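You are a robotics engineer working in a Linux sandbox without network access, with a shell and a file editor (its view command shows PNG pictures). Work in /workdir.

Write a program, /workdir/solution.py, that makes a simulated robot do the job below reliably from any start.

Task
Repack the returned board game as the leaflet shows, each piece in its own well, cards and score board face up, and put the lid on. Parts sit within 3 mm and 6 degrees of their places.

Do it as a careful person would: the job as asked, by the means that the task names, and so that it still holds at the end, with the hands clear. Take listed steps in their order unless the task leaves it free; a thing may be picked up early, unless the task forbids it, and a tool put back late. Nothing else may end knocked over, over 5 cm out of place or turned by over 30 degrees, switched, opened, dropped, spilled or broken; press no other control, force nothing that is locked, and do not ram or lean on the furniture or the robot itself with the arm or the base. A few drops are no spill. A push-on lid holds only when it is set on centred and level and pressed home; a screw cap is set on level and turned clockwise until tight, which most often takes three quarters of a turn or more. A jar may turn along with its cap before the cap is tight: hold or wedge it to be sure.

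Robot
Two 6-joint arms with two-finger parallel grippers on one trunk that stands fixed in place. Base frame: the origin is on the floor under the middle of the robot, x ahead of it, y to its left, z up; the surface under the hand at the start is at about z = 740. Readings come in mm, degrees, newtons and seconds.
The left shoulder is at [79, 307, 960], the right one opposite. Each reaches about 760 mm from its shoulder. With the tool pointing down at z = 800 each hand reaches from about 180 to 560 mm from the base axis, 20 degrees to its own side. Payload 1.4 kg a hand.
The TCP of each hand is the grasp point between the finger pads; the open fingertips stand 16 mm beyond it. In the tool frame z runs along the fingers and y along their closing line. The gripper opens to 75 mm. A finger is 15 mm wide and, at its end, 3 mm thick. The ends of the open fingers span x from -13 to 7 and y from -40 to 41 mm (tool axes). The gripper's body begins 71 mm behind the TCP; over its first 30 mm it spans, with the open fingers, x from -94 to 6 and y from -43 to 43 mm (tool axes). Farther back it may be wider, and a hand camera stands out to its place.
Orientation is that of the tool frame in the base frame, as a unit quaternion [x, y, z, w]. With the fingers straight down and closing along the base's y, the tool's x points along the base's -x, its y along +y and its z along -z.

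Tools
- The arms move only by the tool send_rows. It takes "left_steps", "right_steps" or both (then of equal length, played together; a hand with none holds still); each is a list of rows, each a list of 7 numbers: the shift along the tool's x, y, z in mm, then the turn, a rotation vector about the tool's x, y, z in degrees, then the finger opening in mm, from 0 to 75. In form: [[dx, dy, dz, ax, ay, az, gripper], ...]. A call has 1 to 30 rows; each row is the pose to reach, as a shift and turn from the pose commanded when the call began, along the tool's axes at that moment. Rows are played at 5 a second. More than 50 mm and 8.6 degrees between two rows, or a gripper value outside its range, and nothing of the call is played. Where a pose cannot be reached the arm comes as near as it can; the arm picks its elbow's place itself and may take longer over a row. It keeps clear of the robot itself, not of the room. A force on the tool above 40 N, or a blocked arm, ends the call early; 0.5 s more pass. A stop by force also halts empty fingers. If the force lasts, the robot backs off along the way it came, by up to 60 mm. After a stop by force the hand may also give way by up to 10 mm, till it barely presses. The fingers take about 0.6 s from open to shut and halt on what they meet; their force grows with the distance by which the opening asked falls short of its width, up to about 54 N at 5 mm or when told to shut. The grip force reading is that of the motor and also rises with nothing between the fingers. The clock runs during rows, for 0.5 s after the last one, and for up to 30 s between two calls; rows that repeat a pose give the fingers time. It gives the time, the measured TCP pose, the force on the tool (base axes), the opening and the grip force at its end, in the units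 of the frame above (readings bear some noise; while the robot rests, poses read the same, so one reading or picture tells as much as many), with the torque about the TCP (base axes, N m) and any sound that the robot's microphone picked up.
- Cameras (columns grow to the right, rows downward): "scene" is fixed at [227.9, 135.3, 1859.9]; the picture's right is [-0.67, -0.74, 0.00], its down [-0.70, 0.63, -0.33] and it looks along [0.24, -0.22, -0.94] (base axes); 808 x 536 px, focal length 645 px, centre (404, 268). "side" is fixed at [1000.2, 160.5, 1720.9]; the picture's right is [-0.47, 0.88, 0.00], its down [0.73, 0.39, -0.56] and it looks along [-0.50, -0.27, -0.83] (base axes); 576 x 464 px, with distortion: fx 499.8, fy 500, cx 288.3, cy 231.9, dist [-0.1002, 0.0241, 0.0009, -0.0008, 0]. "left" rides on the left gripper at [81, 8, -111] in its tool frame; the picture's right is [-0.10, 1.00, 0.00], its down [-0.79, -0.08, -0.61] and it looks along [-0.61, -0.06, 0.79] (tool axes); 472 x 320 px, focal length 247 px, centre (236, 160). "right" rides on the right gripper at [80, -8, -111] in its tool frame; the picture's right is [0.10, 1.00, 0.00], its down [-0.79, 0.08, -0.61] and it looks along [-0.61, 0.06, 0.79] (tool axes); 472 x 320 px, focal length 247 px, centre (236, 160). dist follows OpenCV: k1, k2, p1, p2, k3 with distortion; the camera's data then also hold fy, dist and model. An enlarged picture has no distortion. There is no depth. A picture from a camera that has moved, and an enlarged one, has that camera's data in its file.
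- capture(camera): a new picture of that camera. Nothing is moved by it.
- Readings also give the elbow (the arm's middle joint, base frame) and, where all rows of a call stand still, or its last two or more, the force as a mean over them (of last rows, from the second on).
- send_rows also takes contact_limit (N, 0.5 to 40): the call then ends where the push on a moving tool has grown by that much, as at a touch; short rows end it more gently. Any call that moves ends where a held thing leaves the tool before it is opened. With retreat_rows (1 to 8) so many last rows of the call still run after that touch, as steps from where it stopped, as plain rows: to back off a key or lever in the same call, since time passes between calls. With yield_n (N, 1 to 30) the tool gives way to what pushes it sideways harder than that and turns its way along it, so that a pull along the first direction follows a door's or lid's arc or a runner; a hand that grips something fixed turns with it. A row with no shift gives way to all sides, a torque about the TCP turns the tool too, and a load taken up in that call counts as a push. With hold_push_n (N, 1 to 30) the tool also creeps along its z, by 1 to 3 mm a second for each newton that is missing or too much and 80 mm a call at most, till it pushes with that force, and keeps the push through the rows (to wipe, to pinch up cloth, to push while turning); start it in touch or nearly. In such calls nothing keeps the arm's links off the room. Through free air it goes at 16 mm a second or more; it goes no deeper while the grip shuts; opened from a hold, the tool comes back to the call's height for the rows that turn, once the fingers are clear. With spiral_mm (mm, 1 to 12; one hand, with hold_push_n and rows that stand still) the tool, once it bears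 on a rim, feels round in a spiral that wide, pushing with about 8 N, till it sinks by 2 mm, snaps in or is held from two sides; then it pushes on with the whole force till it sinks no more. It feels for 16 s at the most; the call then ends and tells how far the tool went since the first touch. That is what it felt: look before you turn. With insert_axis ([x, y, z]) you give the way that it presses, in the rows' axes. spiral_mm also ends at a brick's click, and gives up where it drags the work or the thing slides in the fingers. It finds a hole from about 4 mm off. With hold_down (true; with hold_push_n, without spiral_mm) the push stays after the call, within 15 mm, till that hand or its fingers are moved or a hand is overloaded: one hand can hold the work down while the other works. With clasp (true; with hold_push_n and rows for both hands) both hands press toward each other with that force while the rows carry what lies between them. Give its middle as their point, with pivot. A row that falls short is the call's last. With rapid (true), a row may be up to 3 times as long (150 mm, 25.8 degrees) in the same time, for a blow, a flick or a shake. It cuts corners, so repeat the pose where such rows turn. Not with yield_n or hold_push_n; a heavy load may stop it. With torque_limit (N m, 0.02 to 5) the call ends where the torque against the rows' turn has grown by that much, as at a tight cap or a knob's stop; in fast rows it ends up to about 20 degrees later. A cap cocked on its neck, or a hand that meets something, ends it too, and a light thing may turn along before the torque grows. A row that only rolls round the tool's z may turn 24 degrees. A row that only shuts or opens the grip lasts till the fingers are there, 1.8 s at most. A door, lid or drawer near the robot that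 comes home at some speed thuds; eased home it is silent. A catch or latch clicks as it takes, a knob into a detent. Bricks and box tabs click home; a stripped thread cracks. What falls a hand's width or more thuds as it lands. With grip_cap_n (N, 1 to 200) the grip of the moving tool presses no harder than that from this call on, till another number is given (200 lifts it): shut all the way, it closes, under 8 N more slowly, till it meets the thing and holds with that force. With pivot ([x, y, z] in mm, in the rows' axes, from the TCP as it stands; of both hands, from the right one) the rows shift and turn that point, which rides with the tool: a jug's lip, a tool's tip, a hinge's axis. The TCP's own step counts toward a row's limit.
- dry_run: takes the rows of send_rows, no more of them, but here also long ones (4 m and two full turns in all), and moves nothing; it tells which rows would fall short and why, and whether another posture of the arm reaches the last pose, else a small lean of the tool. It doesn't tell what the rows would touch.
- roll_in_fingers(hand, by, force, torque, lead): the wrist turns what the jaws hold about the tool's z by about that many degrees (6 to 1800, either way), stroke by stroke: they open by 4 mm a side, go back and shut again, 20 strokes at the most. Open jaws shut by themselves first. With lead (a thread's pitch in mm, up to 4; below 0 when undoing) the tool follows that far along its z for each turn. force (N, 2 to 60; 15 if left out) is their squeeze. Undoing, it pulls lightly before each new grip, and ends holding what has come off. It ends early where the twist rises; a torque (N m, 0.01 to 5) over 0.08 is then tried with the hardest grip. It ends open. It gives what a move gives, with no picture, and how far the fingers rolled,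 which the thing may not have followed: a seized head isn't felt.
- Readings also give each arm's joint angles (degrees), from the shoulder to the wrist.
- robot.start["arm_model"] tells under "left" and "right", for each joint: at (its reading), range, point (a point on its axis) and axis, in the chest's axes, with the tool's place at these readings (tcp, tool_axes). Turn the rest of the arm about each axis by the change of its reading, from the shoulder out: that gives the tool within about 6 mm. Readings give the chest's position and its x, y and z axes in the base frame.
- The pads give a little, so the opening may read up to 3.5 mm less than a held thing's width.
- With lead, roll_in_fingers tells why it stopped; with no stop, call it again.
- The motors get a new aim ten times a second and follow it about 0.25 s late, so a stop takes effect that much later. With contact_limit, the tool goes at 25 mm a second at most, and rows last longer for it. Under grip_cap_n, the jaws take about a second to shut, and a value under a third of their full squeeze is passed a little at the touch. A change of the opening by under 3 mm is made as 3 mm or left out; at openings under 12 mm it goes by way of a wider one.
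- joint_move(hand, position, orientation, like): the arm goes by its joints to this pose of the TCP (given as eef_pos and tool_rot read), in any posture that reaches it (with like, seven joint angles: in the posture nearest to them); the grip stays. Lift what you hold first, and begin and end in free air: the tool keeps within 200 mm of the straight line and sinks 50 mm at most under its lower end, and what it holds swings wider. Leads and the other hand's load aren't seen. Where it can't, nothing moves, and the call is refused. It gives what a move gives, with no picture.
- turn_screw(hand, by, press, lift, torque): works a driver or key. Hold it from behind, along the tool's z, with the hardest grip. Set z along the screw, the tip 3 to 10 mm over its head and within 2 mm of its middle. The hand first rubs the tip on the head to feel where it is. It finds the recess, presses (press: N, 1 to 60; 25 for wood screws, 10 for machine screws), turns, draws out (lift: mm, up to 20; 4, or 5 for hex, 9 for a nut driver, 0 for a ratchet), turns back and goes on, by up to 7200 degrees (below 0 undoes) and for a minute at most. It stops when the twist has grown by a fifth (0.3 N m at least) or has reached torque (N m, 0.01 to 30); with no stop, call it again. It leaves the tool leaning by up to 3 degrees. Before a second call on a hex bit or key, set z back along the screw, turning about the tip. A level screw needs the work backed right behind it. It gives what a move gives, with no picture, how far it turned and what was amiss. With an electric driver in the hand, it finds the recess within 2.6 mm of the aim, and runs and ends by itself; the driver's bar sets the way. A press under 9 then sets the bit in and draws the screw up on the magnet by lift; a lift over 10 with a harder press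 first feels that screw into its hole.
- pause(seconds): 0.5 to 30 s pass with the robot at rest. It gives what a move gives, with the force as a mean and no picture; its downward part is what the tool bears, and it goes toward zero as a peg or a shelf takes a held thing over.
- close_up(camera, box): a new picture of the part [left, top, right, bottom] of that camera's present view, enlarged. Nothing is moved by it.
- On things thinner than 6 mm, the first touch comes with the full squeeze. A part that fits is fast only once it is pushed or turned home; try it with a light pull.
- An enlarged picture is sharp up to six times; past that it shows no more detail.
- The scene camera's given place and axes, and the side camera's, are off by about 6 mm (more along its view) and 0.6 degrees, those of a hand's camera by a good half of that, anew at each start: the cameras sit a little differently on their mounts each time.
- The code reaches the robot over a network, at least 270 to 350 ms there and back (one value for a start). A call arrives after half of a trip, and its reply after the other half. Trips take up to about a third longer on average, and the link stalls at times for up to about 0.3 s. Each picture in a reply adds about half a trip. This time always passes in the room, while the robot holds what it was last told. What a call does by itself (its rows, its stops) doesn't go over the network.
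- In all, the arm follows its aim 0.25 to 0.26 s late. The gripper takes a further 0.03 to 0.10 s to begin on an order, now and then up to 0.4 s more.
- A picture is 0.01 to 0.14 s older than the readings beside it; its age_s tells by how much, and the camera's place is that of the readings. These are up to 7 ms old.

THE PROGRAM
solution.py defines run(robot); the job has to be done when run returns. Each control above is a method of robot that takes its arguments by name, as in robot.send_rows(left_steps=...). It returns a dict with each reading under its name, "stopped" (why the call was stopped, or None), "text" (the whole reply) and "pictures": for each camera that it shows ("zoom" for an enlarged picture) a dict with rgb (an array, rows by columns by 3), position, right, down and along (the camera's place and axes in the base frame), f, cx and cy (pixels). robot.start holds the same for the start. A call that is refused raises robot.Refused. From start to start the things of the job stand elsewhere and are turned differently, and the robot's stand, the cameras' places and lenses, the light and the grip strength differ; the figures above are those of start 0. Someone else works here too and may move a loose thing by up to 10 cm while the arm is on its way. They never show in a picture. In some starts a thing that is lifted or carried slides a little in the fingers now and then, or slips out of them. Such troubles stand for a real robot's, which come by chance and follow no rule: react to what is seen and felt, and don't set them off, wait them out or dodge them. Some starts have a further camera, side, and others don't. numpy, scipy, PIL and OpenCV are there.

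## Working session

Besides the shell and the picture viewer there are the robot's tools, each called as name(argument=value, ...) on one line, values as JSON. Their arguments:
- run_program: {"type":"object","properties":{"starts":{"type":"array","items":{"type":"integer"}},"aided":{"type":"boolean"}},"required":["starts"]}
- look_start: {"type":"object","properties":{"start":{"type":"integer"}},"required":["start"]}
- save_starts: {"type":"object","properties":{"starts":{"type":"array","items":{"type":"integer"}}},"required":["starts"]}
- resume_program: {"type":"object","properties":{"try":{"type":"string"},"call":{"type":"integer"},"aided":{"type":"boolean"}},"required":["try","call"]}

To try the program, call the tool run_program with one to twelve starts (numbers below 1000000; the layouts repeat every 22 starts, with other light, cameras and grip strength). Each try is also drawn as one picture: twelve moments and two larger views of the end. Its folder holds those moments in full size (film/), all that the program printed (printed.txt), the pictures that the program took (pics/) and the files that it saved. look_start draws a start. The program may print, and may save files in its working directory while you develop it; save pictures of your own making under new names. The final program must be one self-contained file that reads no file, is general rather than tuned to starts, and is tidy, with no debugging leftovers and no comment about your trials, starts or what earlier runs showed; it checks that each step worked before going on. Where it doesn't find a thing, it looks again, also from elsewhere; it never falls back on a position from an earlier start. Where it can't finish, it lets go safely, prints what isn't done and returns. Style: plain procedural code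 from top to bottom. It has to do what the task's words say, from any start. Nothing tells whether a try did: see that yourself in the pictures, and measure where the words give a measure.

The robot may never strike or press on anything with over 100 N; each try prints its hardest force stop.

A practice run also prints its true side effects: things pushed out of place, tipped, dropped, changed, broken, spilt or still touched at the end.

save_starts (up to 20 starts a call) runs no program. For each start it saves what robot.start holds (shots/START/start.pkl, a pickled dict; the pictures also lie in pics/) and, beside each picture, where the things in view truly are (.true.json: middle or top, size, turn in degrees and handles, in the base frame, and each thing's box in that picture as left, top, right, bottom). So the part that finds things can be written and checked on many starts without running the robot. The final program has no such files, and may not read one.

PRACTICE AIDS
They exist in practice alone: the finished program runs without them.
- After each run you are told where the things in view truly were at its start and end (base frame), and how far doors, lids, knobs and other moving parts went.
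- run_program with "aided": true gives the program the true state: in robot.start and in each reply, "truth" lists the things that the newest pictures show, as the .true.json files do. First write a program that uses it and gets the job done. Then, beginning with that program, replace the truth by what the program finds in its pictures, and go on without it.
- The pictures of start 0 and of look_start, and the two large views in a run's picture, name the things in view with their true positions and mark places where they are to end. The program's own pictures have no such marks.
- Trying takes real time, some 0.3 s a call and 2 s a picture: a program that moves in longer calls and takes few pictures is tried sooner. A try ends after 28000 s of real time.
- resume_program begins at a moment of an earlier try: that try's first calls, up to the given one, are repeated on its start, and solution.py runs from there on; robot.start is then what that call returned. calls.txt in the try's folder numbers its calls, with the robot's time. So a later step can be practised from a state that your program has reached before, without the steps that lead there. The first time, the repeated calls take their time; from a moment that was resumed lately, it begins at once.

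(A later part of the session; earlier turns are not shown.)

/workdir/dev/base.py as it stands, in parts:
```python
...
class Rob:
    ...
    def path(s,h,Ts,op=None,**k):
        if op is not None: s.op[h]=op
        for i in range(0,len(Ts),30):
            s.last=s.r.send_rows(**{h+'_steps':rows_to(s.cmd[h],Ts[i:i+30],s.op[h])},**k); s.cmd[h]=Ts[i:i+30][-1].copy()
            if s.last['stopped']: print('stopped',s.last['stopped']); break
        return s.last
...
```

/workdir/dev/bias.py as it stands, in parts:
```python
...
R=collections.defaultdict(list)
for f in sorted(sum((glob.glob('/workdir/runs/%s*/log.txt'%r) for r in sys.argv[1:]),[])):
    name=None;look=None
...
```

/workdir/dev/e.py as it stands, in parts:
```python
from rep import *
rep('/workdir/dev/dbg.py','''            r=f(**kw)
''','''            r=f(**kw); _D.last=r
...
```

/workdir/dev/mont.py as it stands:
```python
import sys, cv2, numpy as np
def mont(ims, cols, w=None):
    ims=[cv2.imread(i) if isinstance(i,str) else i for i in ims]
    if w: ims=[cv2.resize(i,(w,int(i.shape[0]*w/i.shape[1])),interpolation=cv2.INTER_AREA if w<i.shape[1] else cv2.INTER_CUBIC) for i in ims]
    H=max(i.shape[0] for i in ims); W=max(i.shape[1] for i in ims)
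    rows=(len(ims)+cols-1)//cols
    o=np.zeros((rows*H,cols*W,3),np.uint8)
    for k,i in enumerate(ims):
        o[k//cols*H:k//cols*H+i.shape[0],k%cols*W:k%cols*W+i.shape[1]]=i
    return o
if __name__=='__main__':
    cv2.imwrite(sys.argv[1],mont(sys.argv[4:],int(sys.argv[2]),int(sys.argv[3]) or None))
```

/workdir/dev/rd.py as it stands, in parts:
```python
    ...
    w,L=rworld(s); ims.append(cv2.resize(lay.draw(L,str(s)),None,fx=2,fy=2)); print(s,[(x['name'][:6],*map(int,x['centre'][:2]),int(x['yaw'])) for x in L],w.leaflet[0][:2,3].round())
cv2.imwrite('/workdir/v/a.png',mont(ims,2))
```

run_program(starts=[275,276,277,278,279,280,281,282,283,284,285])

```text
start 275: the program ran to its end; ended at 1088 s after 632 calls; force stops 0; side effects: none; picture: runs/103_start275/film.png
truly, at the start (base frame, mm): blue game box middle [519.0, 119.0, 764.0], turned 2.0 degrees; game pawn middle [366.0, 105.0, 756.0], turned 101.0 degrees; game pawn middle [590.0, 290.0, 756.0], turned -174.0 degrees; game pawn middle [364.0, 143.0, 756.0], turned -118.0 degrees; game pawn middle [507.0, 432.0, 756.0], turned -82.0 degrees; game die middle [524.0, -22.0, 749.0], turned -171.0 degrees; game die middle [464.0, 2.0, 749.0], turned -99.0 degrees; sand timer middle [663.0, 184.0, 775.0], turned 65.0 degrees; token tub middle [390.0, 310.0, 753.0], turned 86.0 degrees; card pack middle [650.0, 384.0, 749.0], turned 179.0 degrees; card pack middle [691.0, 298.0, 749.0], turned 170.0 degrees; score board middle [460.0, -99.0, 746.0], turned -166.0 degrees; picture lid middle [588.0, -320.0, 756.0], turned -93.0 degrees
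truly, at the end (base frame, mm): blue game box middle [318.0, 35.0, 764.0], turned -90.0 degrees; game pawn middle [273.0, 120.0, 761.0], turned 160.0 degrees; game pawn middle [274.0, 90.0, 761.0], turned 141.0 degrees; game pawn middle [274.0, 59.0, 761.0], turned 169.0 degrees; game pawn middle [274.0, 28.0, 761.0], turned 115.0 degrees; game die middle [267.0, -47.0, 762.0], turned -91.0 degrees; game die middle [267.0, -10.0, 762.0], turned -180.0 degrees; sand timer middle [300.0, -27.0, 761.0], turned -180.0 degrees; token tub middle [349.0, -42.0, 759.0], turned -108.0 degrees; card pack middle [349.0, 99.0, 763.0], turned 90.0 degrees; card pack middle [350.0, 21.0, 763.0], turned -90.0 degrees; score board middle [348.0, 35.0, 778.0], turned -90.0 degrees; picture lid middle [319.0, 35.0, 774.0], turned -90.0 degrees
The game is packed and its lid is on.

start 276: the program ran to its end; ended at 1190 s after 694 calls; force stops 0; side effects: none; picture: runs/103_start276/film.png
truly, at the start (base frame, mm): blue game box middle [384.0, -10.0, 764.0], turned 166.0 degrees; game pawn middle [658.0, 312.0, 756.0], turned -109.0 degrees; game pawn middle [647.0, 402.0, 756.0], turned 10.0 degrees; game pawn middle [334.0, 136.0, 756.0], turned -88.0 degrees; game pawn middle [682.0, 173.0, 756.0], turned -10.0 degrees; game die middle [594.0, -136.0, 749.0], turned -51.0 degrees; game die middle [643.0, -12.0, 749.0], turned 161.0 degrees; sand timer middle [458.0, 417.0, 775.0], turned 70.0 degrees; token tub middle [486.0, 240.0, 753.0], turned 27.0 degrees; card pack middle [568.0, 126.0, 749.0], turned 174.0 degrees; card pack middle [456.0, 333.0, 749.0], turned 114.0 degrees; score board middle [409.0, -259.0, 746.0], turned -114.0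 degrees; picture lid middle [586.0, -282.0, 756.0], turned 87.0 degrees
truly, at the end (base frame, mm): blue game box middle [312.0, -39.0, 764.0], turned 92.0 degrees; game pawn middle [359.0, -122.0, 761.0], turned 149.0 degrees; game pawn middle [357.0, -91.0, 761.0], turned -152.0 degrees; game pawn middle [356.0, -60.0, 761.0], turned 169.0 degrees; game pawn middle [355.0, -29.0, 761.0], turned -113.0 degrees; game die middle [361.0, 9.0, 762.0], turned -87.0 degrees; game die middle [359.0, 45.0, 762.0], turned 92.0 degrees; sand timer middle [327.0, 24.0, 761.0], turned -177.0 degrees; token tub middle [279.0, 37.0, 759.0], turned -150.0 degrees; card pack middle [282.0, -104.0, 763.0], turned 91.0 degrees; card pack middle [280.0, -26.0, 763.0], turned 91.0 degrees; score board middle [280.0, -41.0, 778.0], turned 91.0 degrees; picture lid middle [313.0, -40.0, 774.0], turned 92.0 degrees
Trouble: the box is not where it was.
The game is packed and its lid is on.

start 277: the program ran to its end; ended at 1115 s after 670 calls; force stops 0; side effects: none; picture: runs/103_start277/film.png
truly, at the start (base frame, mm): blue game box middle [462.0, -28.0, 764.0], turned 171.0 degrees; game pawn middle [633.0, 382.0, 756.0], turned -45.0 degrees; game pawn middle [542.0, 225.0, 756.0], turned -154.0 degrees; game pawn middle [425.0, 259.0, 756.0], turned -142.0 degrees; game pawn middle [406.0, 158.0, 756.0], turned 103.0 degrees; game die middle [640.0, -109.0, 749.0], turned -4.0 degrees; game die middle [682.0, -56.0, 749.0], turned 174.0 degrees; sand timer middle [361.0, 328.0, 775.0], turned -15.0 degrees; token tub middle [773.0, 262.0, 753.0], turned -39.0 degrees; card pack middle [273.0, 272.0, 749.0], turned 94.0 degrees; card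 pack middle [502.0, 112.0, 749.0], turned -9.0 degrees; score board middle [349.0, -288.0, 746.0], turned -64.0 degrees; picture lid middle [587.0, -359.0, 756.0], turned -83.0 degrees
truly, at the end (base frame, mm): blue game box middle [319.0, -5.0, 764.0], turned -90.0 degrees; game pawn middle [275.0, 81.0, 761.0], turned -30.0 degrees; game pawn middle [276.0, 50.0, 761.0], turned 57.0 degrees; game pawn middle [275.0, 19.0, 761.0], turned 144.0 degrees; game pawn middle [275.0, -13.0, 761.0], turned 29.0 degrees; game die middle [268.0, -50.0, 762.0], turned 89.0 degrees; game die middle [267.0, -86.0, 762.0], turned -1.0 degrees; sand timer middle [300.0, -67.0, 761.0], turned 180.0 degrees; token tub middle [349.0, -84.0, 759.0], turned 33.0 degrees; card pack middle [351.0, 58.0, 763.0], turned 89.0 degrees; card pack middle [350.0, -19.0, 763.0], turned -90.0 degrees; score board middle [349.0, -7.0, 778.0], turned -90.0 degrees; picture lid middle [320.0, -5.0, 774.0], turned -90.0 degrees
The game is packed and its lid is on.

start 278: the program ran to its end; ended at 1296 s after 719 calls; force stops 0; side effects: none; picture: runs/103_start278/film.png
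truly, at the start (base frame, mm): blue game box middle [589.0, 152.0, 764.0], turned 100.0 degrees; game pawn middle [673.0, 381.0, 756.0], turned -62.0 degrees; game pawn middle [456.0, 195.0, 756.0], turned 31.0 degrees; game pawn middle [373.0, 149.0, 756.0], turned -9.0 degrees; game pawn middle [582.0, 348.0, 756.0], turned -161.0 degrees; game die middle [446.0, 537.0, 749.0], turned 12.0 degrees; game die middle [398.0, 268.0, 749.0], turned -174.0 degrees; sand timer middle [483.0, 360.0, 775.0], turned -108.0 degrees; token tub middle [464.0, 412.0, 753.0], turned 169.0 degrees; card pack middle [403.0, 79.0, 749.0], turned -110.0 degrees; card pack middle [297.0, 512.0, 749.0], turned 40.0 degrees; score board middle [290.0, -63.0, 746.0], turned -75.0 degrees; picture lid middle [562.0, -166.0, 756.0], turned -83.0 degrees
truly, at the end (base frame, mm): blue game box middle [316.0, -2.0, 764.0], turned -90.0 degrees; game pawn middle [272.0, 84.0, 761.0], turned 119.0 degrees; game pawn middle [272.0, 53.0, 761.0], turned -28.0 degrees; game pawn middle [272.0, 20.0, 761.0], turned 63.0 degrees; game pawn middle [272.0, -10.0, 761.0], turned 49.0 degrees; game die middle [266.0, -84.0, 762.0], turned -90.0 degrees; game die middle [265.0, -48.0, 762.0], turned -90.0 degrees; sand timer middle [298.0, -65.0, 761.0], turned 0.0 degrees; token tub middle [348.0, -79.0, 759.0], turned -41.0 degrees; card pack middle [347.0, 62.0, 763.0], turned -89.0 degrees; card pack middle [348.0, -16.0, 763.0], turned -89.0 degrees; score board middle [347.0, -2.0, 778.0], turned -90.0 degrees; picture lid middle [317.0, -2.0, 774.0], turned -90.0 degrees
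The game is packed and its lid is on.

start 279: the program ran to its end; ended at 1084 s after 639 calls; force stops 0; side effects: none; picture: runs/103_start279/film.png
truly, at the start (base frame, mm): blue game box middle [426.0, 55.0, 764.0], turned 19.0 degrees; game pawn middle [627.0, 378.0, 756.0], turned -77.0 degrees; game pawn middle [688.0, 9.0, 756.0], turned 32.0 degrees; game pawn middle [550.0, 433.0, 756.0], turned -61.0 degrees; game pawn middle [533.0, 495.0, 756.0], turned -56.0 degrees; game die middle [420.0, 500.0, 749.0], turned 168.0 degrees; game die middle [494.0, 234.0, 749.0], turned 2.0 degrees; sand timer middle [577.0, 326.0, 775.0], turned -13.0 degrees; token tub middle [372.0, 233.0, 753.0], turned -123.0 degrees; card pack middle [569.0, 212.0, 749.0], turned -85.0 degrees; card pack middle [489.0, 363.0, 749.0], turned 55.0 degrees; score board middle [436.0, -229.0, 746.0], turned -95.0 degrees; picture lid middle [600.0, -311.0, 756.0], turned 91.0 degrees
truly, at the end (base frame, mm): blue game box middle [312.0, -2.0, 764.0], turned 90.0 degrees; game pawn middle [354.0, -87.0, 761.0], turned -77.0 degrees; game pawn middle [354.0, -56.0, 761.0], turned -74.0 degrees; game pawn middle [354.0, -24.0, 761.0], turned 75.0 degrees; game pawn middle [354.0, 7.0, 761.0], turned 80.0 degrees; game die middle [361.0, 81.0, 762.0], turned -180.0 degrees; game die middle [361.0, 45.0, 762.0], turned 90.0 degrees; sand timer middle [328.0, 60.0, 761.0], turned 0.0 degrees; card pack middle [280.0, -65.0, 763.0], turned -91.0 degrees; card pack middle [280.0, 12.0, 763.0], turned -90.0 degrees; score board middle [279.0, -3.0, 778.0], turned 90.0 degrees; picture lid middle [313.0, -2.0, 774.0], turned 90.0 degrees
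The game is packed and its lid is on.

start 280: the program ran to its end; ended at 1189 s after 680 calls; force stops 0; side effects: none; picture: runs/103_start280/film.png
truly, at the start (base frame, mm): blue game box middle [450.0, -35.0, 764.0], turned -144.0 degrees; game pawn middle [664.0, 83.0, 756.0], turned 70.0 degrees; game pawn middle [414.0, -206.0, 756.0], turned 125.0 degrees; game pawn middle [262.0, 66.0, 756.0], turned -75.0 degrees; game pawn middle [483.0, 129.0, 756.0], turned -15.0 degrees; game die middle [641.0, -65.0, 749.0], turned 82.0 degrees; game die middle [753.0, 172.0, 749.0], turned 48.0 degrees; sand timer middle [640.0, 377.0, 775.0], turned -120.0 degrees; token tub middle [411.0, 186.0, 753.0], turned -132.0 degrees; card pack middle [477.0, 349.0, 749.0], turned 139.0 degrees; card pack middle [572.0, 203.0, 749.0], turned -31.0 degrees; score board middle [430.0, -398.0, 746.0], turned 92.0 degrees; picture lid middle [576.0, -357.0, 756.0], turned -102.0 degrees
truly, at the end (base frame, mm): blue game box middle [311.0, -85.0, 764.0], turned -89.0 degrees; game pawn middle [266.0, 0.0, 761.0], turned 129.0 degrees; game pawn middle [267.0, -32.0, 761.0], turned -161.0 degrees; game pawn middle [267.0, -93.0, 761.0], turned -148.0 degrees; game die middle [260.0, -168.0, 762.0], turned 1.0 degrees; game die middle [260.0, -132.0, 762.0], turned 1.0 degrees; sand timer middle [294.0, -147.0, 761.0], turned 1.0 degrees; card pack middle [341.0, -21.0, 763.0], turned 90.0 degrees; card pack middle [342.0, -98.0, 763.0], turned -89.0 degrees; score board middle [341.0, -85.0, 778.0], turned -89.0 degrees; picture lid middle [311.0, -85.0, 774.0], turned -89.0 degrees
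The game is packed and its lid is on.

start 281: the program ran to its end; ended at 1394 s after 797 calls; force stops 0; side effects: none; picture: runs/103_start281/film.png
truly, at the start (base frame, mm): blue game box middle [367.0, -105.0, 764.0], turned -176.0 degrees; game pawn middle [371.0, 92.0, 756.0], turned 12.0 degrees; game pawn middle [485.0, 182.0, 756.0], turned -90.0 degrees; game pawn middle [509.0, 400.0, 756.0], turned 33.0 degrees; game pawn middle [687.0, 315.0, 756.0], turned 107.0 degrees; game die middle [581.0, 435.0, 749.0], turned -102.0 degrees; game die middle [417.0, 313.0, 749.0], turned 108.0 degrees; sand timer middle [347.0, 47.0, 775.0], turned 155.0 degrees; token tub middle [547.0, 64.0, 753.0], turned -79.0 degrees; card pack middle [629.0, -71.0, 749.0], turned 77.0 degrees; card pack middle [639.0, 141.0, 749.0], turned 46.0 degrees; score board middle [607.0, -209.0, 746.0], turned -17.0 degrees; picture lid middle [589.0, -393.0, 756.0], turned -165.0 degrees
truly, at the end (base frame, mm): blue game box middle [307.0, -82.0, 764.0], turned -91.0 degrees; game pawn middle [264.0, 5.0, 761.0], turned -79.0 degrees; game pawn middle [264.0, -26.0, 761.0], turned 167.0 degrees; game pawn middle [265.0, -59.0, 761.0], turned -115.0 degrees; game pawn middle [264.0, -90.0, 761.0], turned 25.0 degrees; game die middle [256.0, -162.0, 762.0], turned 179.0 degrees; game die middle [256.0, -128.0, 762.0], turned 179.0 degrees; sand timer middle [289.0, -144.0, 761.0], turned -1.0 degrees; token tub middle [337.0, -158.0, 759.0], turned -154.0 degrees; card pack middle [339.0, -19.0, 763.0], turned -90.0 degrees; card pack middle [339.0, -97.0, 763.0], turned 90.0 degrees; score board middle [338.0, -82.0, 778.0], turned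 -90.0 degrees; picture lid middle [308.0, -82.0, 774.0], turned -91.0 degrees
Trouble: the score board is not seen in the fingers.
Trouble: a move ended early: stopped in row 1 (right hand): the held thing left the tool; the commanded pose is now the measured one.
The game is packed and its lid is on.

start 282: the program ran to its end; ended at 1003 s after 581 calls; force stops 0; side effects: none; picture: runs/103_start282/film.png
truly, at the start (base frame, mm): blue game box middle [413.0, -59.0, 764.0], turned 11.0 degrees; game pawn middle [515.0, 105.0, 756.0], turned 36.0 degrees; game pawn middle [640.0, 43.0, 756.0], turned -170.0 degrees; game pawn middle [314.0, 286.0, 756.0], turned 8.0 degrees; game pawn middle [532.0, 294.0, 756.0], turned 124.0 degrees; game die middle [387.0, 75.0, 749.0], turned 54.0 degrees; game die middle [575.0, 146.0, 749.0], turned 41.0 degrees; sand timer middle [479.0, 172.0, 775.0], turned -115.0 degrees; token tub middle [491.0, 373.0, 753.0], turned -122.0 degrees; card pack middle [389.0, 200.0, 749.0], turned -171.0 degrees; card pack middle [653.0, 286.0, 749.0], turned 153.0 degrees; score board middle [363.0, -389.0, 746.0], turned 156.0 degrees; picture lid middle [572.0, -299.0, 756.0], turned -86.0 degrees
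truly, at the end (base frame, mm): blue game box middle [318.0, -88.0, 764.0], turned -88.0 degrees; game pawn middle [273.0, -4.0, 761.0], turned -82.0 degrees; game pawn middle [272.0, -34.0, 761.0], turned 117.0 degrees; game pawn middle [273.0, -65.0, 761.0], turned -64.0 degrees; game pawn middle [274.0, -96.0, 761.0], turned -23.0 degrees; game die middle [269.0, -136.0, 762.0], turned -88.0 degrees; game die middle [271.0, -171.0, 762.0], turned 1.0 degrees; sand timer middle [302.0, -150.0, 761.0], turned 2.0 degrees; token tub middle [352.0, -165.0, 759.0], turned -167.0 degrees; card pack middle [348.0, -23.0, 763.0], turned 92.0 degrees; card pack middle [350.0, -100.0, 763.0], turned 92.0 degrees; score board middle [348.0, -87.0, 778.0], turned -88.0 degrees; picture lid middle [319.0, -88.0, 774.0], turned -88.0 degrees
Trouble: the second die has not settled in its well.
The game is packed and its lid is on.

start 283: the program ran to its end; ended at 958 s after 567 calls; force stops 0; side effects: none; picture: runs/103_start283/film.png
truly, at the start (base frame, mm): blue game box middle [339.0, -118.0, 764.0], turned -173.0 degrees; game pawn middle [448.0, 172.0, 756.0], turned -150.0 degrees; game pawn middle [597.0, 327.0, 756.0], turned -147.0 degrees; game pawn middle [444.0, 124.0, 756.0], turned 117.0 degrees; game pawn middle [396.0, 225.0, 756.0], turned 13.0 degrees; game die middle [548.0, 208.0, 749.0], turned 66.0 degrees; game die middle [376.0, 41.0, 749.0], turned 79.0 degrees; sand timer middle [533.0, 57.0, 775.0], turned 150.0 degrees; token tub middle [510.0, -24.0, 753.0], turned -28.0 degrees; card pack middle [607.0, 10.0, 749.0], turned 171.0 degrees; card pack middle [599.0, -144.0, 749.0], turned -172.0 degrees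; score board middle [519.0, -262.0, 746.0], turned -171.0 degrees; picture lid middle [652.0, -454.0, 756.0], turned -85.0 degrees
truly, at the end (base frame, mm): blue game box middle [321.0, 0.0, 764.0], turned -89.0 degrees; game pawn middle [275.0, 85.0, 761.0], turned 90.0 degrees; game pawn middle [276.0, 54.0, 761.0], turned 139.0 degrees; game pawn middle [277.0, 23.0, 761.0], turned 45.0 degrees; game pawn middle [278.0, -8.0, 761.0], turned -76.0 degrees; game die middle [273.0, -83.0, 762.0], turned -179.0 degrees; game die middle [272.0, -46.0, 762.0], turned 0.0 degrees; sand timer middle [305.0, -61.0, 761.0], turned -179.0 degrees; token tub middle [354.0, -78.0, 759.0], turned 137.0 degrees; card pack middle [352.0, 64.0, 763.0], turned 91.0 degrees; card pack middle [353.0, -13.0, 763.0], turned -89.0 degrees; score board middle [353.0, 1.0, 778.0], turned -88.0 degrees; picture lid middle [322.0, 0.0, 774.0], turned -89.0 degrees
The game is packed and its lid is on.

start 284: the program ran to its end; ended at 1221 s after 684 calls; force stops 0; side effects: none; picture: runs/103_start284/film.png
truly, at the start (base frame, mm): blue game box middle [497.0, -126.0, 764.0], turned -97.0 degrees; game pawn middle [543.0, 265.0, 756.0], turned 65.0 degrees; game pawn middle [359.0, -109.0, 756.0], turned -5.0 degrees; game pawn middle [550.0, 44.0, 756.0], turned -62.0 degrees; game pawn middle [664.0, -131.0, 756.0], turned -86.0 degrees; game die middle [432.0, 60.0, 749.0], turned -1.0 degrees; game die middle [362.0, -2.0, 749.0], turned -43.0 degrees; sand timer middle [581.0, 162.0, 775.0], turned 119.0 degrees; token tub middle [672.0, -77.0, 753.0], turned 64.0 degrees; card pack middle [482.0, 131.0, 749.0], turned 116.0 degrees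; card pack middle [476.0, 330.0, 749.0], turned -108.0 degrees; score board middle [347.0, -256.0, 746.0], turned 80.0 degrees; picture lid middle [606.0, -475.0, 756.0], turned -90.0 degrees
truly, at the end (base frame, mm): blue game box middle [310.0, -2.0, 764.0], turned -90.0 degrees; game pawn middle [267.0, 83.0, 761.0], turned -84.0 degrees; game pawn middle [266.0, 52.0, 761.0], turned 70.0 degrees; game pawn middle [268.0, 20.0, 761.0], turned 99.0 degrees; game pawn middle [266.0, -11.0, 761.0], turned -11.0 degrees; game die middle [260.0, -84.0, 762.0], turned 90.0 degrees; game die middle [260.0, -48.0, 762.0], turned 180.0 degrees; sand timer middle [293.0, -64.0, 761.0], turned 180.0 degrees; token tub middle [342.0, -81.0, 759.0], turned 36.0 degrees; card pack middle [341.0, 62.0, 763.0], turned 91.0 degrees; card pack middle [342.0, -15.0, 763.0], turned 91.0 degrees; score board middle [341.0, -2.0, 778.0], turned -90.0 degrees; picture lid middle [311.0, -2.0, 774.0], turned -90.0 degrees
Trouble: the red pawn is not where it was.
The game is packed and its lid is on.

start 285: the program ran to its end; ended at 1077 s after 645 calls; force stops 0; side effects: none; picture: runs/103_start285/film.png
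truly, at the start (base frame, mm): blue game box middle [612.0, -71.0, 764.0], turned 108.0 degrees; game pawn middle [563.0, 271.0, 756.0], turned -51.0 degrees; game pawn middle [342.0, 260.0, 756.0], turned -71.0 degrees; game pawn middle [571.0, 193.0, 756.0], turned -146.0 degrees; game pawn middle [428.0, -125.0, 756.0], turned -143.0 degrees; game die middle [523.0, 240.0, 749.0], turned -137.0 degrees; game die middle [422.0, 60.0, 749.0], turned 156.0 degrees; sand timer middle [631.0, 289.0, 775.0], turned -141.0 degrees; token tub middle [514.0, 332.0, 753.0], turned -103.0 degrees; card pack middle [713.0, 303.0, 749.0], turned 139.0 degrees; card pack middle [543.0, 432.0, 749.0], turned 86.0 degrees; score board middle [309.0, -149.0, 746.0], turned 77.0 degrees; picture lid middle [571.0, -397.0, 756.0], turned -85.0 degrees
truly, at the end (base frame, mm): blue game box middle [321.0, -9.0, 764.0], turned -89.0 degrees; game pawn middle [275.0, 76.0, 761.0], turned 131.0 degrees; game pawn middle [275.0, 45.0, 761.0], turned -144.0 degrees; game pawn middle [276.0, 13.0, 761.0], turned -101.0 degrees; game pawn middle [277.0, -18.0, 761.0], turned 173.0 degrees; game die middle [272.0, -91.0, 762.0], turned -89.0 degrees; game die middle [271.0, -55.0, 762.0], turned -179.0 degrees; sand timer middle [305.0, -71.0, 761.0], turned -179.0 degrees; token tub middle [353.0, -85.0, 759.0], turned 67.0 degrees; card pack middle [350.0, 57.0, 763.0], turned 91.0 degrees; card pack middle [352.0, -21.0, 763.0], turned 91.0 degrees; score board middle [351.0, -8.0, 778.0], turned -89.0 degrees; picture lid middle [321.0, -9.0, 774.0], turned -89.0 degrees
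The game is packed and its lid is on.
```

```bash
cd /workdir && cat > dev/lastbox.py <<'E'
"""for each run: the last hand picture before the board is fetched, and the last scene zoom of the open box"""
import sys,glob,json,cv2,numpy as np
sys.path[:0]=['/workdir/dev']
from mont import mont
ims=[]
for r in sys.argv[1:]:
    d=glob.glob('/workdir/runs/%s'%r)[0]
    fs=sorted(glob.glob(d+'/film/*.png'))
    for f in fs[8:12]:
        im=cv2.imread(f); h,w=im.shape[:2]; im=im[int(h*.3):int(h*.85),int(w*.3):int(w*.8)]
        im=cv2.resize(im,(400,int(400*im.shape[0]/im.shape[1])),interpolation=cv2.INTER_CUBIC); cv2.putText(im,r[-3:]+' '+f.split('/')[-1],(4,14),0,.5,(255,255,255)); ims.append(im)
cv2.imwrite('/workdir/v/a.png',mont(ims,4))
E
python dev/lastbox.py 103_start279 103_start280
```

```text
(no output)
```

View /workdir/v/a.png

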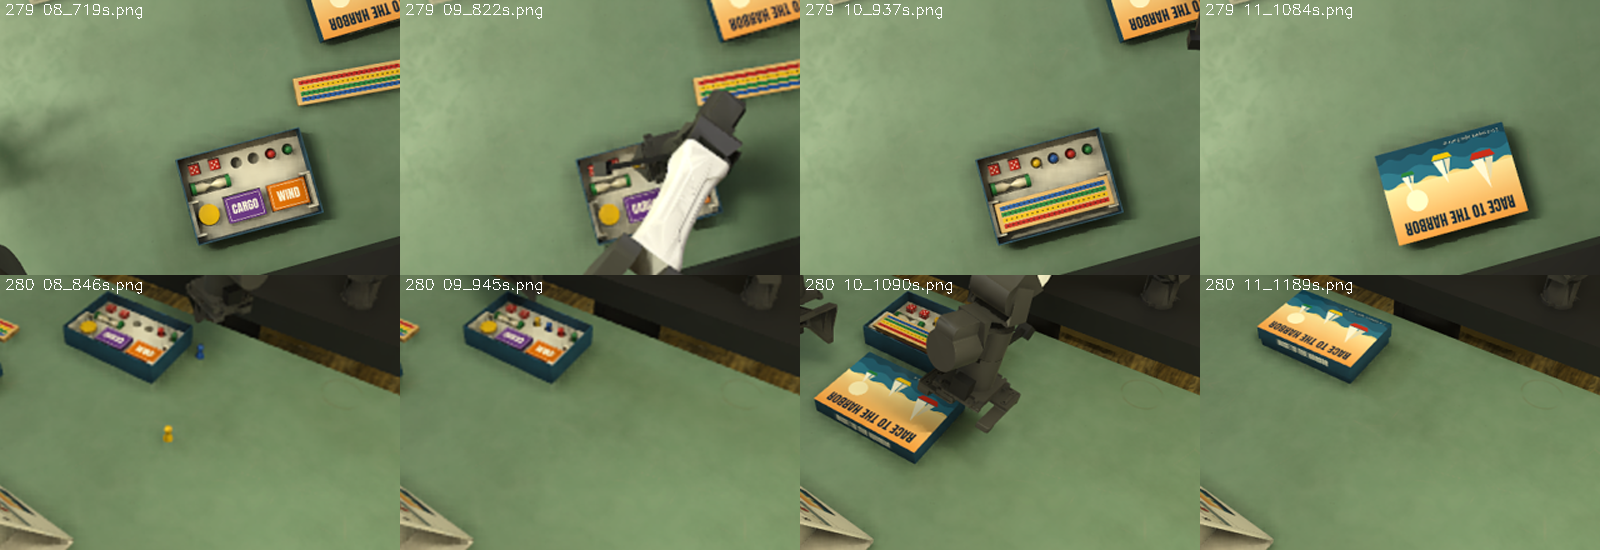

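run_program(starts=[286,287,288,289,290,291,292,293,294,295,296])

```text
start 286: the program ran to its end; ended at 1164 s after 662 calls; force stops 0; side effects: none; picture: runs/104_start286/film.png
truly, at the start (base frame, mm): blue game box middle [520.0, -90.0, 764.0], turned -90.0 degrees; game pawn middle [540.0, 180.0, 756.0], turned 149.0 degrees; game pawn middle [454.0, 135.0, 756.0], turned -132.0 degrees; game pawn middle [630.0, 105.0, 756.0], turned -15.0 degrees; game pawn middle [590.0, 267.0, 756.0], turned -69.0 degrees; game die middle [345.0, -62.0, 749.0], turned 5.0 degrees; game die middle [477.0, -233.0, 749.0], turned -30.0 degrees; sand timer middle [536.0, 254.0, 775.0], turned -60.0 degrees; token tub middle [538.0, 127.0, 753.0], turned 75.0 degrees; card pack middle [653.0, -49.0, 749.0], turned 141.0 degrees; card pack middle [455.0, 295.0, 749.0], turned 108.0 degrees; score board middle [288.0, -284.0, 746.0], turned -58.0 degrees; picture lid middle [549.0, -427.0, 756.0], turned 106.0 degrees
truly, at the end (base frame, mm): blue game box middle [317.0, -8.0, 764.0], turned 90.0 degrees; game pawn middle [359.0, -92.0, 761.0], turned 104.0 degrees; game pawn middle [359.0, -61.0, 761.0], turned 123.0 degrees; game pawn middle [359.0, -31.0, 761.0], turned -118.0 degrees; game pawn middle [359.0, 0.0, 761.0], turned -23.0 degrees; game die middle [366.0, 39.0, 762.0], turned -90.0 degrees; game die middle [367.0, 75.0, 762.0], turned -90.0 degrees; sand timer middle [334.0, 54.0, 761.0], turned -179.0 degrees; token tub middle [285.0, 71.0, 759.0], turned -105.0 degrees; card pack middle [284.0, -72.0, 763.0], turned 90.0 degrees; card pack middle [285.0, 7.0, 763.0], turned -90.0 degrees; score board middle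 [285.0, -8.0, 778.0], turned 90.0 degrees; picture lid middle [317.0, -7.0, 774.0], turned 90.0 degrees
Trouble: the box is not where it was.
The game is packed and its lid is on.

start 287: the program ran to its end; ended at 1264 s after 727 calls; force stops 0; side effects: none; picture: runs/104_start287/film.png
truly, at the start (base frame, mm): blue game box middle [589.0, -66.0, 764.0], turned 178.0 degrees; game pawn middle [493.0, 323.0, 756.0], turned -146.0 degrees; game pawn middle [466.0, 66.0, 756.0], turned -167.0 degrees; game pawn middle [551.0, 193.0, 756.0], turned -96.0 degrees; game pawn middle [425.0, 7.0, 756.0], turned 152.0 degrees; game die middle [361.0, -154.0, 749.0], turned -4.0 degrees; game die middle [425.0, -74.0, 749.0], turned -136.0 degrees; sand timer middle [475.0, 167.0, 775.0], turned -161.0 degrees; token tub middle [576.0, 67.0, 753.0], turned 150.0 degrees; card pack middle [542.0, 437.0, 749.0], turned -44.0 degrees; card pack middle [428.0, 227.0, 749.0], turned -173.0 degrees; score board middle [455.0, -330.0, 746.0], turned 73.0 degrees; picture lid middle [681.0, -441.0, 756.0], turned -60.0 degrees
truly, at the end (base frame, mm): blue game box middle [319.0, -2.0, 764.0], turned -90.0 degrees; game pawn middle [275.0, 84.0, 761.0], turned -132.0 degrees; game pawn middle [275.0, 53.0, 761.0], turned 90.0 degrees; game pawn middle [275.0, 22.0, 761.0], turned -53.0 degrees; game pawn middle [275.0, -9.0, 761.0], turned 79.0 degrees; game die middle [269.0, -48.0, 762.0], turned 0.0 degrees; game die middle [268.0, -84.0, 762.0], turned -90.0 degrees; sand timer middle [301.0, -64.0, 761.0], turned 0.0 degrees; token tub middle [352.0, -79.0, 759.0], turned -32.0 degrees; card pack middle [350.0, 62.0, 763.0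], turned 90.0 degrees; card pack middle [350.0, -16.0, 763.0], turned 90.0 degrees; score board middle [350.0, -2.0, 778.0], turned -90.0 degrees; picture lid middle [319.0, -1.0, 774.0], turned -89.0 degrees
The game is packed and its lid is on.

start 288: the program ran to its end; ended at 1004 s after 609 calls; force stops 0; side effects: none; picture: runs/104_start288/film.png
truly, at the start (base frame, mm): blue game box middle [590.0, -19.0, 764.0], turned 9.0 degrees; game pawn middle [365.0, -33.0, 756.0], turned -90.0 degrees; game pawn middle [364.0, 92.0, 756.0], turned -20.0 degrees; game pawn middle [487.0, 165.0, 756.0], turned -88.0 degrees; game pawn middle [548.0, 345.0, 756.0], turned -122.0 degrees; game die middle [366.0, 153.0, 749.0], turned 139.0 degrees; game die middle [601.0, 190.0, 749.0], turned -24.0 degrees; sand timer middle [640.0, 142.0, 775.0], turned 146.0 degrees; token tub middle [403.0, -158.0, 753.0], turned 50.0 degrees; card pack middle [585.0, 291.0, 749.0], turned -2.0 degrees; card pack middle [283.0, 330.0, 749.0], turned 130.0 degrees; score board middle [360.0, -309.0, 746.0], turned 92.0 degrees; picture lid middle [577.0, -255.0, 756.0], turned -77.0 degrees
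truly, at the end (base frame, mm): blue game box middle [314.0, -1.0, 764.0], turned -88.0 degrees; game pawn middle [268.0, 84.0, 761.0], turned -14.0 degrees; game pawn middle [269.0, 53.0, 761.0], turned -109.0 degrees; game pawn middle [270.0, 21.0, 761.0], turned 124.0 degrees; game pawn middle [272.0, -9.0, 761.0], turned -31.0 degrees; game die middle [266.0, -48.0, 762.0], turned 92.0 degrees; game die middle [266.0, -84.0, 762.0], turned -177.0 degrees; sand timer middle [299.0, -63.0, 761.0], turned 2.0 degrees; token tub middle [348.0, -78.0, 759.0], turned 112.0 degrees; card pack middle [343.0, 65.0, 763.0], turned -88.0 degrees; card pack middle [346.0, -13.0, 763.0], turned 92.0 degrees; score board middle [345.0, 0.0, 778.0], turned -88.0 degrees; picture lid middle [314.0, 0.0, 774.0], turned -88.0 degrees
Trouble: the purple card pack is not where it was.
The game is packed and its lid is on.

start 289: the program ran to its end; ended at 952 s after 586 calls; force stops 0; side effects: none; picture: runs/104_start289/film.png
truly, at the start (base frame, mm): blue game box middle [338.0, -15.0, 764.0], turned -162.0 degrees; game pawn middle [341.0, 225.0, 756.0], turned 65.0 degrees; game pawn middle [588.0, 23.0, 756.0], turned -6.0 degrees; game pawn middle [435.0, 197.0, 756.0], turned 122.0 degrees; game pawn middle [492.0, 369.0, 756.0], turned 156.0 degrees; game die middle [558.0, 286.0, 749.0], turned 107.0 degrees; game die middle [483.0, 273.0, 749.0], turned 56.0 degrees; sand timer middle [292.0, 355.0, 775.0], turned -19.0 degrees; token tub middle [614.0, 321.0, 753.0], turned 31.0 degrees; card pack middle [656.0, 28.0, 749.0], turned 31.0 degrees; card pack middle [502.0, 445.0, 749.0], turned -164.0 degrees; score board middle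 [278.0, -187.0, 746.0], turned 172.0 degrees; picture lid middle [571.0, -168.0, 756.0], turned -87.0 degrees
truly, at the end (base frame, mm): blue game box middle [311.0, -5.0, 764.0], turned -93.0 degrees; game pawn middle [271.0, 83.0, 761.0], turned -56.0 degrees; game pawn middle [270.0, 52.0, 761.0], turned -51.0 degrees; game pawn middle [268.0, 21.0, 761.0], turned 60.0 degrees; game pawn middle [267.0, -10.0, 761.0], turned 93.0 degrees; game die middle [257.0, -84.0, 762.0], turned -3.0 degrees; game die middle [259.0, -48.0, 762.0], turned -4.0 degrees; sand timer middle [291.0, -66.0, 761.0], turned 177.0 degrees; token tub middle [338.0, -84.0, 759.0], turned -77.0 degrees; card pack middle [346.0, 58.0, 763.0], turned 87.0 degrees; card pack middle [342.0, -20.0, 763.0], turned 87.0 degrees; score board middle [341.0, -7.0, 778.0], turned -93.0 degrees; picture lid middle [312.0, -5.0, 774.0], turned -93.0 degrees
The game is packed and its lid is on.

start 290: the program ran to its end; ended at 1149 s after 701 calls; force stops 0; side effects: none; picture: runs/104_start290/film.png
truly, at the start (base frame, mm): blue game box middle [462.0, -142.0, 764.0], turned -175.0 degrees; game pawn middle [605.0, 222.0, 756.0], turned -88.0 degrees; game pawn middle [470.0, 172.0, 756.0], turned 140.0 degrees; game pawn middle [552.0, 95.0, 756.0], turned 69.0 degrees; game pawn middle [525.0, 182.0, 756.0], turned 174.0 degrees; game die middle [679.0, -136.0, 749.0], turned -84.0 degrees; game die middle [629.0, -34.0, 749.0], turned 159.0 degrees; sand timer middle [428.0, 38.0, 775.0], turned 66.0 degrees; token tub middle [291.0, -64.0, 753.0], turned 128.0 degrees; card pack middle [514.0, 288.0, 749.0], turned 63.0 degrees; card pack middle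 [335.0, 261.0, 749.0], turned -159.0 degrees; score board middle [392.0, -364.0, 746.0], turned -50.0 degrees; picture lid middle [594.0, -375.0, 756.0], turned -80.0 degrees
truly, at the end (base frame, mm): blue game box middle [313.0, 3.0, 764.0], turned -90.0 degrees; game pawn middle [270.0, 89.0, 761.0], turned 138.0 degrees; game pawn middle [269.0, 58.0, 761.0], turned 65.0 degrees; game pawn middle [269.0, 27.0, 761.0], turned 24.0 degrees; game pawn middle [269.0, -4.0, 761.0], turned -128.0 degrees; game die middle [263.0, -79.0, 762.0], turned -90.0 degrees; game die middle [262.0, -43.0, 762.0], turned 90.0 degrees; sand timer middle [295.0, -59.0, 761.0], turned 180.0 degrees; token tub middle [344.0, -76.0, 759.0], turned 8.0 degrees; card pack middle [345.0, 67.0, 763.0], turned -90.0 degrees; score board middle [344.0, 3.0, 778.0], turned -90.0 degrees; picture lid middle [314.0, 3.0, 774.0], turned -90.0 degrees
Trouble: a move ended early: stopped in row 2 (right hand): the held thing left the tool; the commanded pose is now the measured one.
The game is packed and its lid is on.

start 291: the program ran to its end; ended at 1223 s after 731 calls; force stops 0; side effects: none; picture: runs/104_start291/film.png
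truly, at the start (base frame, mm): blue game box middle [460.0, 24.0, 764.0], turned -174.0 degrees; game pawn middle [640.0, 165.0, 756.0], turned 39.0 degrees; game pawn middle [556.0, 210.0, 756.0], turned -7.0 degrees; game pawn middle [664.0, 309.0, 756.0], turned 54.0 degrees; game pawn middle [402.0, 300.0, 756.0], turned -106.0 degrees; game die middle [461.0, 216.0, 749.0], turned 132.0 degrees; game die middle [474.0, 167.0, 749.0], turned -23.0 degrees; sand timer middle [591.0, 407.0, 775.0], turned 32.0 degrees; token tub middle [625.0, 224.0, 753.0], turned 102.0 degrees; card pack middle [390.0, 184.0, 749.0], turned 48.0 degrees; card pack middle [533.0, 341.0, 749.0], turned 83.0 degrees; score board middle [352.0, -128.0, 746.0], turned 10.0 degrees; picture lid middle [586.0, -270.0, 756.0], turned -98.0 degrees
truly, at the end (base frame, mm): blue game box middle [324.0, 7.0, 764.0], turned -91.0 degrees; game pawn middle [280.0, 94.0, 761.0], turned 114.0 degrees; game pawn middle [280.0, 63.0, 761.0], turned 98.0 degrees; game pawn middle [280.0, 31.0, 761.0], turned -152.0 degrees; game pawn middle [280.0, 1.0, 761.0], turned 177.0 degrees; game die middle [274.0, -38.0, 762.0], turned 89.0 degrees; game die middle [273.0, -73.0, 762.0], turned -91.0 degrees; sand timer middle [306.0, -55.0, 761.0], turned 179.0 degrees; token tub middle [354.0, -70.0, 759.0], turned 27.0 degrees; card pack middle [355.0, 71.0, 763.0], turned -90.0 degrees; card pack middle [355.0, -7.0, 763.0], turned 89.0 degrees; score board middle [354.0, 7.0, 778.0], turned -91.0 degrees; picture lid middle [325.0, 6.0, 774.0], turned -91.0 degrees
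Trouble: the tub is not where it was.
Trouble: the blue pawn has not settled in its well.
The game is packed and its lid is on.

start 292: the program ran to its end; ended at 1222 s after 719 calls; force stops 0; side effects: none; picture: runs/104_start292/film.png
truly, at the start (base frame, mm): blue game box middle [372.0, -287.0, 764.0], turned -81.0 degrees; game pawn middle [362.0, -112.0, 756.0], turned -17.0 degrees; game pawn middle [521.0, 123.0, 756.0], turned 120.0 degrees; game pawn middle [503.0, 59.0, 756.0], turned -139.0 degrees; game pawn middle [691.0, 314.0, 756.0], turned 8.0 degrees; game die middle [452.0, 58.0, 749.0], turned 158.0 degrees; game die middle [414.0, 156.0, 749.0], turned 163.0 degrees; sand timer middle [279.0, 95.0, 775.0], turned 60.0 degrees; token tub middle [653.0, -84.0, 753.0], turned 166.0 degrees; card pack middle [540.0, -44.0, 749.0], turned 20.0 degrees; card pack middle [662.0, 228.0, 749.0], turned 80.0 degrees; score board middle [473.0, -489.0, 746.0], turned 175.0 degrees; picture lid middle [716.0, -501.0, 756.0], turned 61.0 degrees
truly, at the end (base frame, mm): blue game box middle [316.0, -48.0, 764.0], turned 91.0 degrees; game pawn middle [359.0, -132.0, 761.0], turned 41.0 degrees; game pawn middle [359.0, -100.0, 761.0], turned -135.0 degrees; game pawn middle [358.0, -70.0, 761.0], turned -168.0 degrees; game pawn middle [358.0, -39.0, 761.0], turned -94.0 degrees; game die middle [363.0, 36.0, 762.0], turned -179.0 degrees; game die middle [364.0, 0.0, 762.0], turned -179.0 degrees; sand timer middle [331.0, 15.0, 761.0], turned -178.0 degrees; token tub middle [282.0, 30.0, 759.0], turned 107.0 degrees; card pack middle [284.0, -112.0, 763.0], turned 91.0 degrees; card pack middle [283.0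, -33.0, 763.0], turned -90.0 degrees; score board middle [284.0, -49.0, 778.0], turned 90.0 degrees; picture lid middle [316.0, -48.0, 774.0], turned 91.0 degrees
The game is packed and its lid is on.

start 293: the program ran to its end; ended at 1058 s after 638 calls; force stops 0; side effects: none; picture: runs/104_start293/film.png
truly, at the start (base frame, mm): blue game box middle [580.0, -120.0, 764.0], turned 167.0 degrees; game pawn middle [546.0, 90.0, 756.0], turned 152.0 degrees; game pawn middle [377.0, -43.0, 756.0], turned 109.0 degrees; game pawn middle [434.0, 143.0, 756.0], turned 149.0 degrees; game pawn middle [383.0, 257.0, 756.0], turned -129.0 degrees; game die middle [463.0, 36.0, 749.0], turned 137.0 degrees; game die middle [408.0, -157.0, 749.0], turned -93.0 degrees; sand timer middle [515.0, 17.0, 775.0], turned 14.0 degrees; token tub middle [382.0, 142.0, 753.0], turned 11.0 degrees; card pack middle [662.0, 82.0, 749.0], turned -130.0 degrees; card pack middle [520.0, 385.0, 749.0], turned 15.0 degrees; score board middle [302.0, -349.0, 746.0], turned -73.0 degrees; picture lid middle [579.0, -392.0, 756.0], turned -84.0 degrees
truly, at the end (base frame, mm): blue game box middle [321.0, -46.0, 764.0], turned -90.0 degrees; game pawn middle [277.0, 40.0, 761.0], turned -150.0 degrees; game pawn middle [277.0, -23.0, 761.0], turned 89.0 degrees; game pawn middle [278.0, -54.0, 761.0], turned 171.0 degrees; game die middle [271.0, -93.0, 762.0], turned 91.0 degrees; sand timer middle [304.0, -108.0, 761.0], turned 0.0 degrees; token tub middle [352.0, -123.0, 759.0], turned -49.0 degrees; card pack middle [352.0, 18.0, 763.0], turned -90.0 degrees; card pack middle [352.0, -60.0, 763.0], turned -90.0 degrees; score board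 middle [352.0, -47.0, 778.0], turned -90.0 degrees; picture lid middle [321.0, -46.0, 774.0], turned -90.0 degrees
The game is packed and its lid is on.

start 294: the program ran to its end; ended at 1258 s after 754 calls; force stops 0; side effects: none; picture: runs/104_start294/film.png
truly, at the start (base frame, mm): blue game box middle [445.0, -60.0, 764.0], turned 97.0 degrees; game pawn middle [583.0, 184.0, 756.0], turned 167.0 degrees; game pawn middle [692.0, -50.0, 756.0], turned 78.0 degrees; game pawn middle [321.0, 244.0, 756.0], turned 61.0 degrees; game pawn middle [550.0, 344.0, 756.0], turned -32.0 degrees; game die middle [561.0, 35.0, 749.0], turned 148.0 degrees; game die middle [499.0, 180.0, 749.0], turned 27.0 degrees; sand timer middle [288.0, -34.0, 775.0], turned -89.0 degrees; token tub middle [601.0, 96.0, 753.0], turned 121.0 degrees; card pack middle [395.0, 154.0, 749.0], turned 148.0 degrees; card pack middle [659.0, 224.0, 749.0], turned -31.0 degrees; score board middle [337.0, -287.0, 746.0], turned -136.0 degrees; picture lid middle [564.0, -336.0, 756.0], turned -72.0 degrees
truly, at the end (base frame, mm): blue game box middle [325.0, -2.0, 764.0], turned -91.0 degrees; game pawn middle [284.0, 84.0, 761.0], turned 17.0 degrees; game pawn middle [282.0, 53.0, 761.0], turned 151.0 degrees; game pawn middle [282.0, 22.0, 761.0], turned 15.0 degrees; game pawn middle [281.0, -8.0, 761.0], turned 162.0 degrees; game die middle [274.0, -46.0, 762.0], turned -1.0 degrees; game die middle [273.0, -83.0, 762.0], turned 89.0 degrees; sand timer middle [307.0, -64.0, 761.0], turned 179.0 degrees; token tub middle [355.0, -79.0, 759.0], turned -32.0 degrees; card pack middle [357.0, 61.0, 763.0], turned 89.0 degrees; card pack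 middle [356.0, -16.0, 763.0], turned 89.0 degrees; score board middle [357.0, -2.0, 778.0], turned -91.0 degrees; picture lid middle [326.0, -2.0, 774.0], turned -91.0 degrees
Trouble: a move ended early: stopped in row 8 (left hand): the held thing left the tool; the commanded pose is now the measured one.
The game is packed and its lid is on.

start 295: the program ran to its end; ended at 1147 s after 678 calls; force stops 0; side effects: none; picture: runs/104_start295/film.png
truly, at the start (base frame, mm): blue game box middle [393.0, 31.0, 764.0], turned -175.0 degrees; game pawn middle [367.0, 202.0, 756.0], turned -149.0 degrees; game pawn middle [677.0, -61.0, 756.0], turned 75.0 degrees; game pawn middle [553.0, 308.0, 756.0], turned -80.0 degrees; game pawn middle [510.0, 334.0, 756.0], turned 179.0 degrees; game die middle [613.0, -94.0, 749.0], turned 61.0 degrees; game die middle [550.0, 86.0, 749.0], turned 12.0 degrees; sand timer middle [582.0, 147.0, 775.0], turned -61.0 degrees; token tub middle [648.0, 221.0, 753.0], turned -4.0 degrees; card pack middle [459.0, 256.0, 749.0], turned 21.0 degrees; card pack middle [247.0, 327.0, 749.0], turned 78.0 degrees; score board middle [312.0, -215.0, 746.0], turned 1.0 degrees; picture lid middle [582.0, -299.0, 756.0], turned -102.0 degrees
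truly, at the end (base frame, mm): blue game box middle [317.0, -1.0, 764.0], turned -91.0 degrees; game pawn middle [275.0, 54.0, 761.0], turned 149.0 degrees; game pawn middle [274.0, 24.0, 761.0], turned -51.0 degrees; game pawn middle [274.0, -7.0, 761.0], turned 44.0 degrees; game die middle [265.0, -46.0, 762.0], turned 89.0 degrees; game die middle [265.0, -81.0, 762.0], turned -91.0 degrees; sand timer middle [298.0, -63.0, 761.0], turned -1.0 degrees; token tub middle [347.0, -80.0, 759.0], turned 55.0 degrees; card pack middle [350.0, 62.0, 763.0], turned -91.0 degrees; card pack middle [348.0, -15.0, 763.0], turned -91.0 degrees; score board middle [348.0, -2.0, 778.0], turned -91.0 degrees; picture lid middle [318.0, -1.0, 774.0], turned -92.0 degrees
Trouble: a move ended early: stopped in row 2 (left hand): the held thing left the tool; the commanded pose is now the measured one.
The game is packed and its lid is on.

start 296: the program ran to its end; ended at 1190 s after 690 calls; force stops 0; side effects: none; picture: runs/104_start296/film.png
truly, at the start (base frame, mm): blue game box middle [470.0, -142.0, 764.0], turned 42.0 degrees; game pawn middle [437.0, 148.0, 756.0], turned 125.0 degrees; game pawn middle [253.0, 137.0, 756.0], turned 3.0 degrees; game pawn middle [513.0, 27.0, 756.0], turned 54.0 degrees; game pawn middle [376.0, 306.0, 756.0], turned -91.0 degrees; game die middle [440.0, 50.0, 749.0], turned 127.0 degrees; game die middle [464.0, 191.0, 749.0], turned 163.0 degrees; sand timer middle [647.0, 234.0, 775.0], turned -30.0 degrees; token tub middle [423.0, 359.0, 753.0], turned 83.0 degrees; card pack middle [664.0, -36.0, 749.0], turned -175.0 degrees; card pack middle [550.0, 179.0, 749.0], turned -80.0 degrees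; score board middle [441.0, -396.0, 746.0], turned -76.0 degrees; picture lid middle [704.0, -444.0, 756.0], turned 15.0 degrees
truly, at the end (base frame, mm): blue game box middle [321.0, -4.0, 764.0], turned 90.0 degrees; game pawn middle [363.0, -89.0, 761.0], turned 169.0 degrees; game pawn middle [364.0, -58.0, 761.0], turned 124.0 degrees; game pawn middle [363.0, -26.0, 761.0], turned 160.0 degrees; game pawn middle [364.0, 5.0, 761.0], turned 163.0 degrees; game die middle [371.0, 43.0, 762.0], turned 1.0 degrees; game die middle [371.0, 79.0, 762.0], turned 90.0 degrees; sand timer middle [339.0, 59.0, 761.0], turned 0.0 degrees; token tub middle [289.0, 76.0, 759.0], turned 50.0 degrees; card pack middle [289.0, -67.0, 763.0], turned -91.0 degrees; card pack middle [289.0, 12.0, 763.0], turned 90.0 degrees; score board middle [289.0, -5.0, 778.0], turned 89.0 degrees; picture lid middle [322.0, -4.0, 774.0], turned 90.0 degrees
Trouble: the yellow pawn is not where it was.
The game is packed and its lid is on.
```

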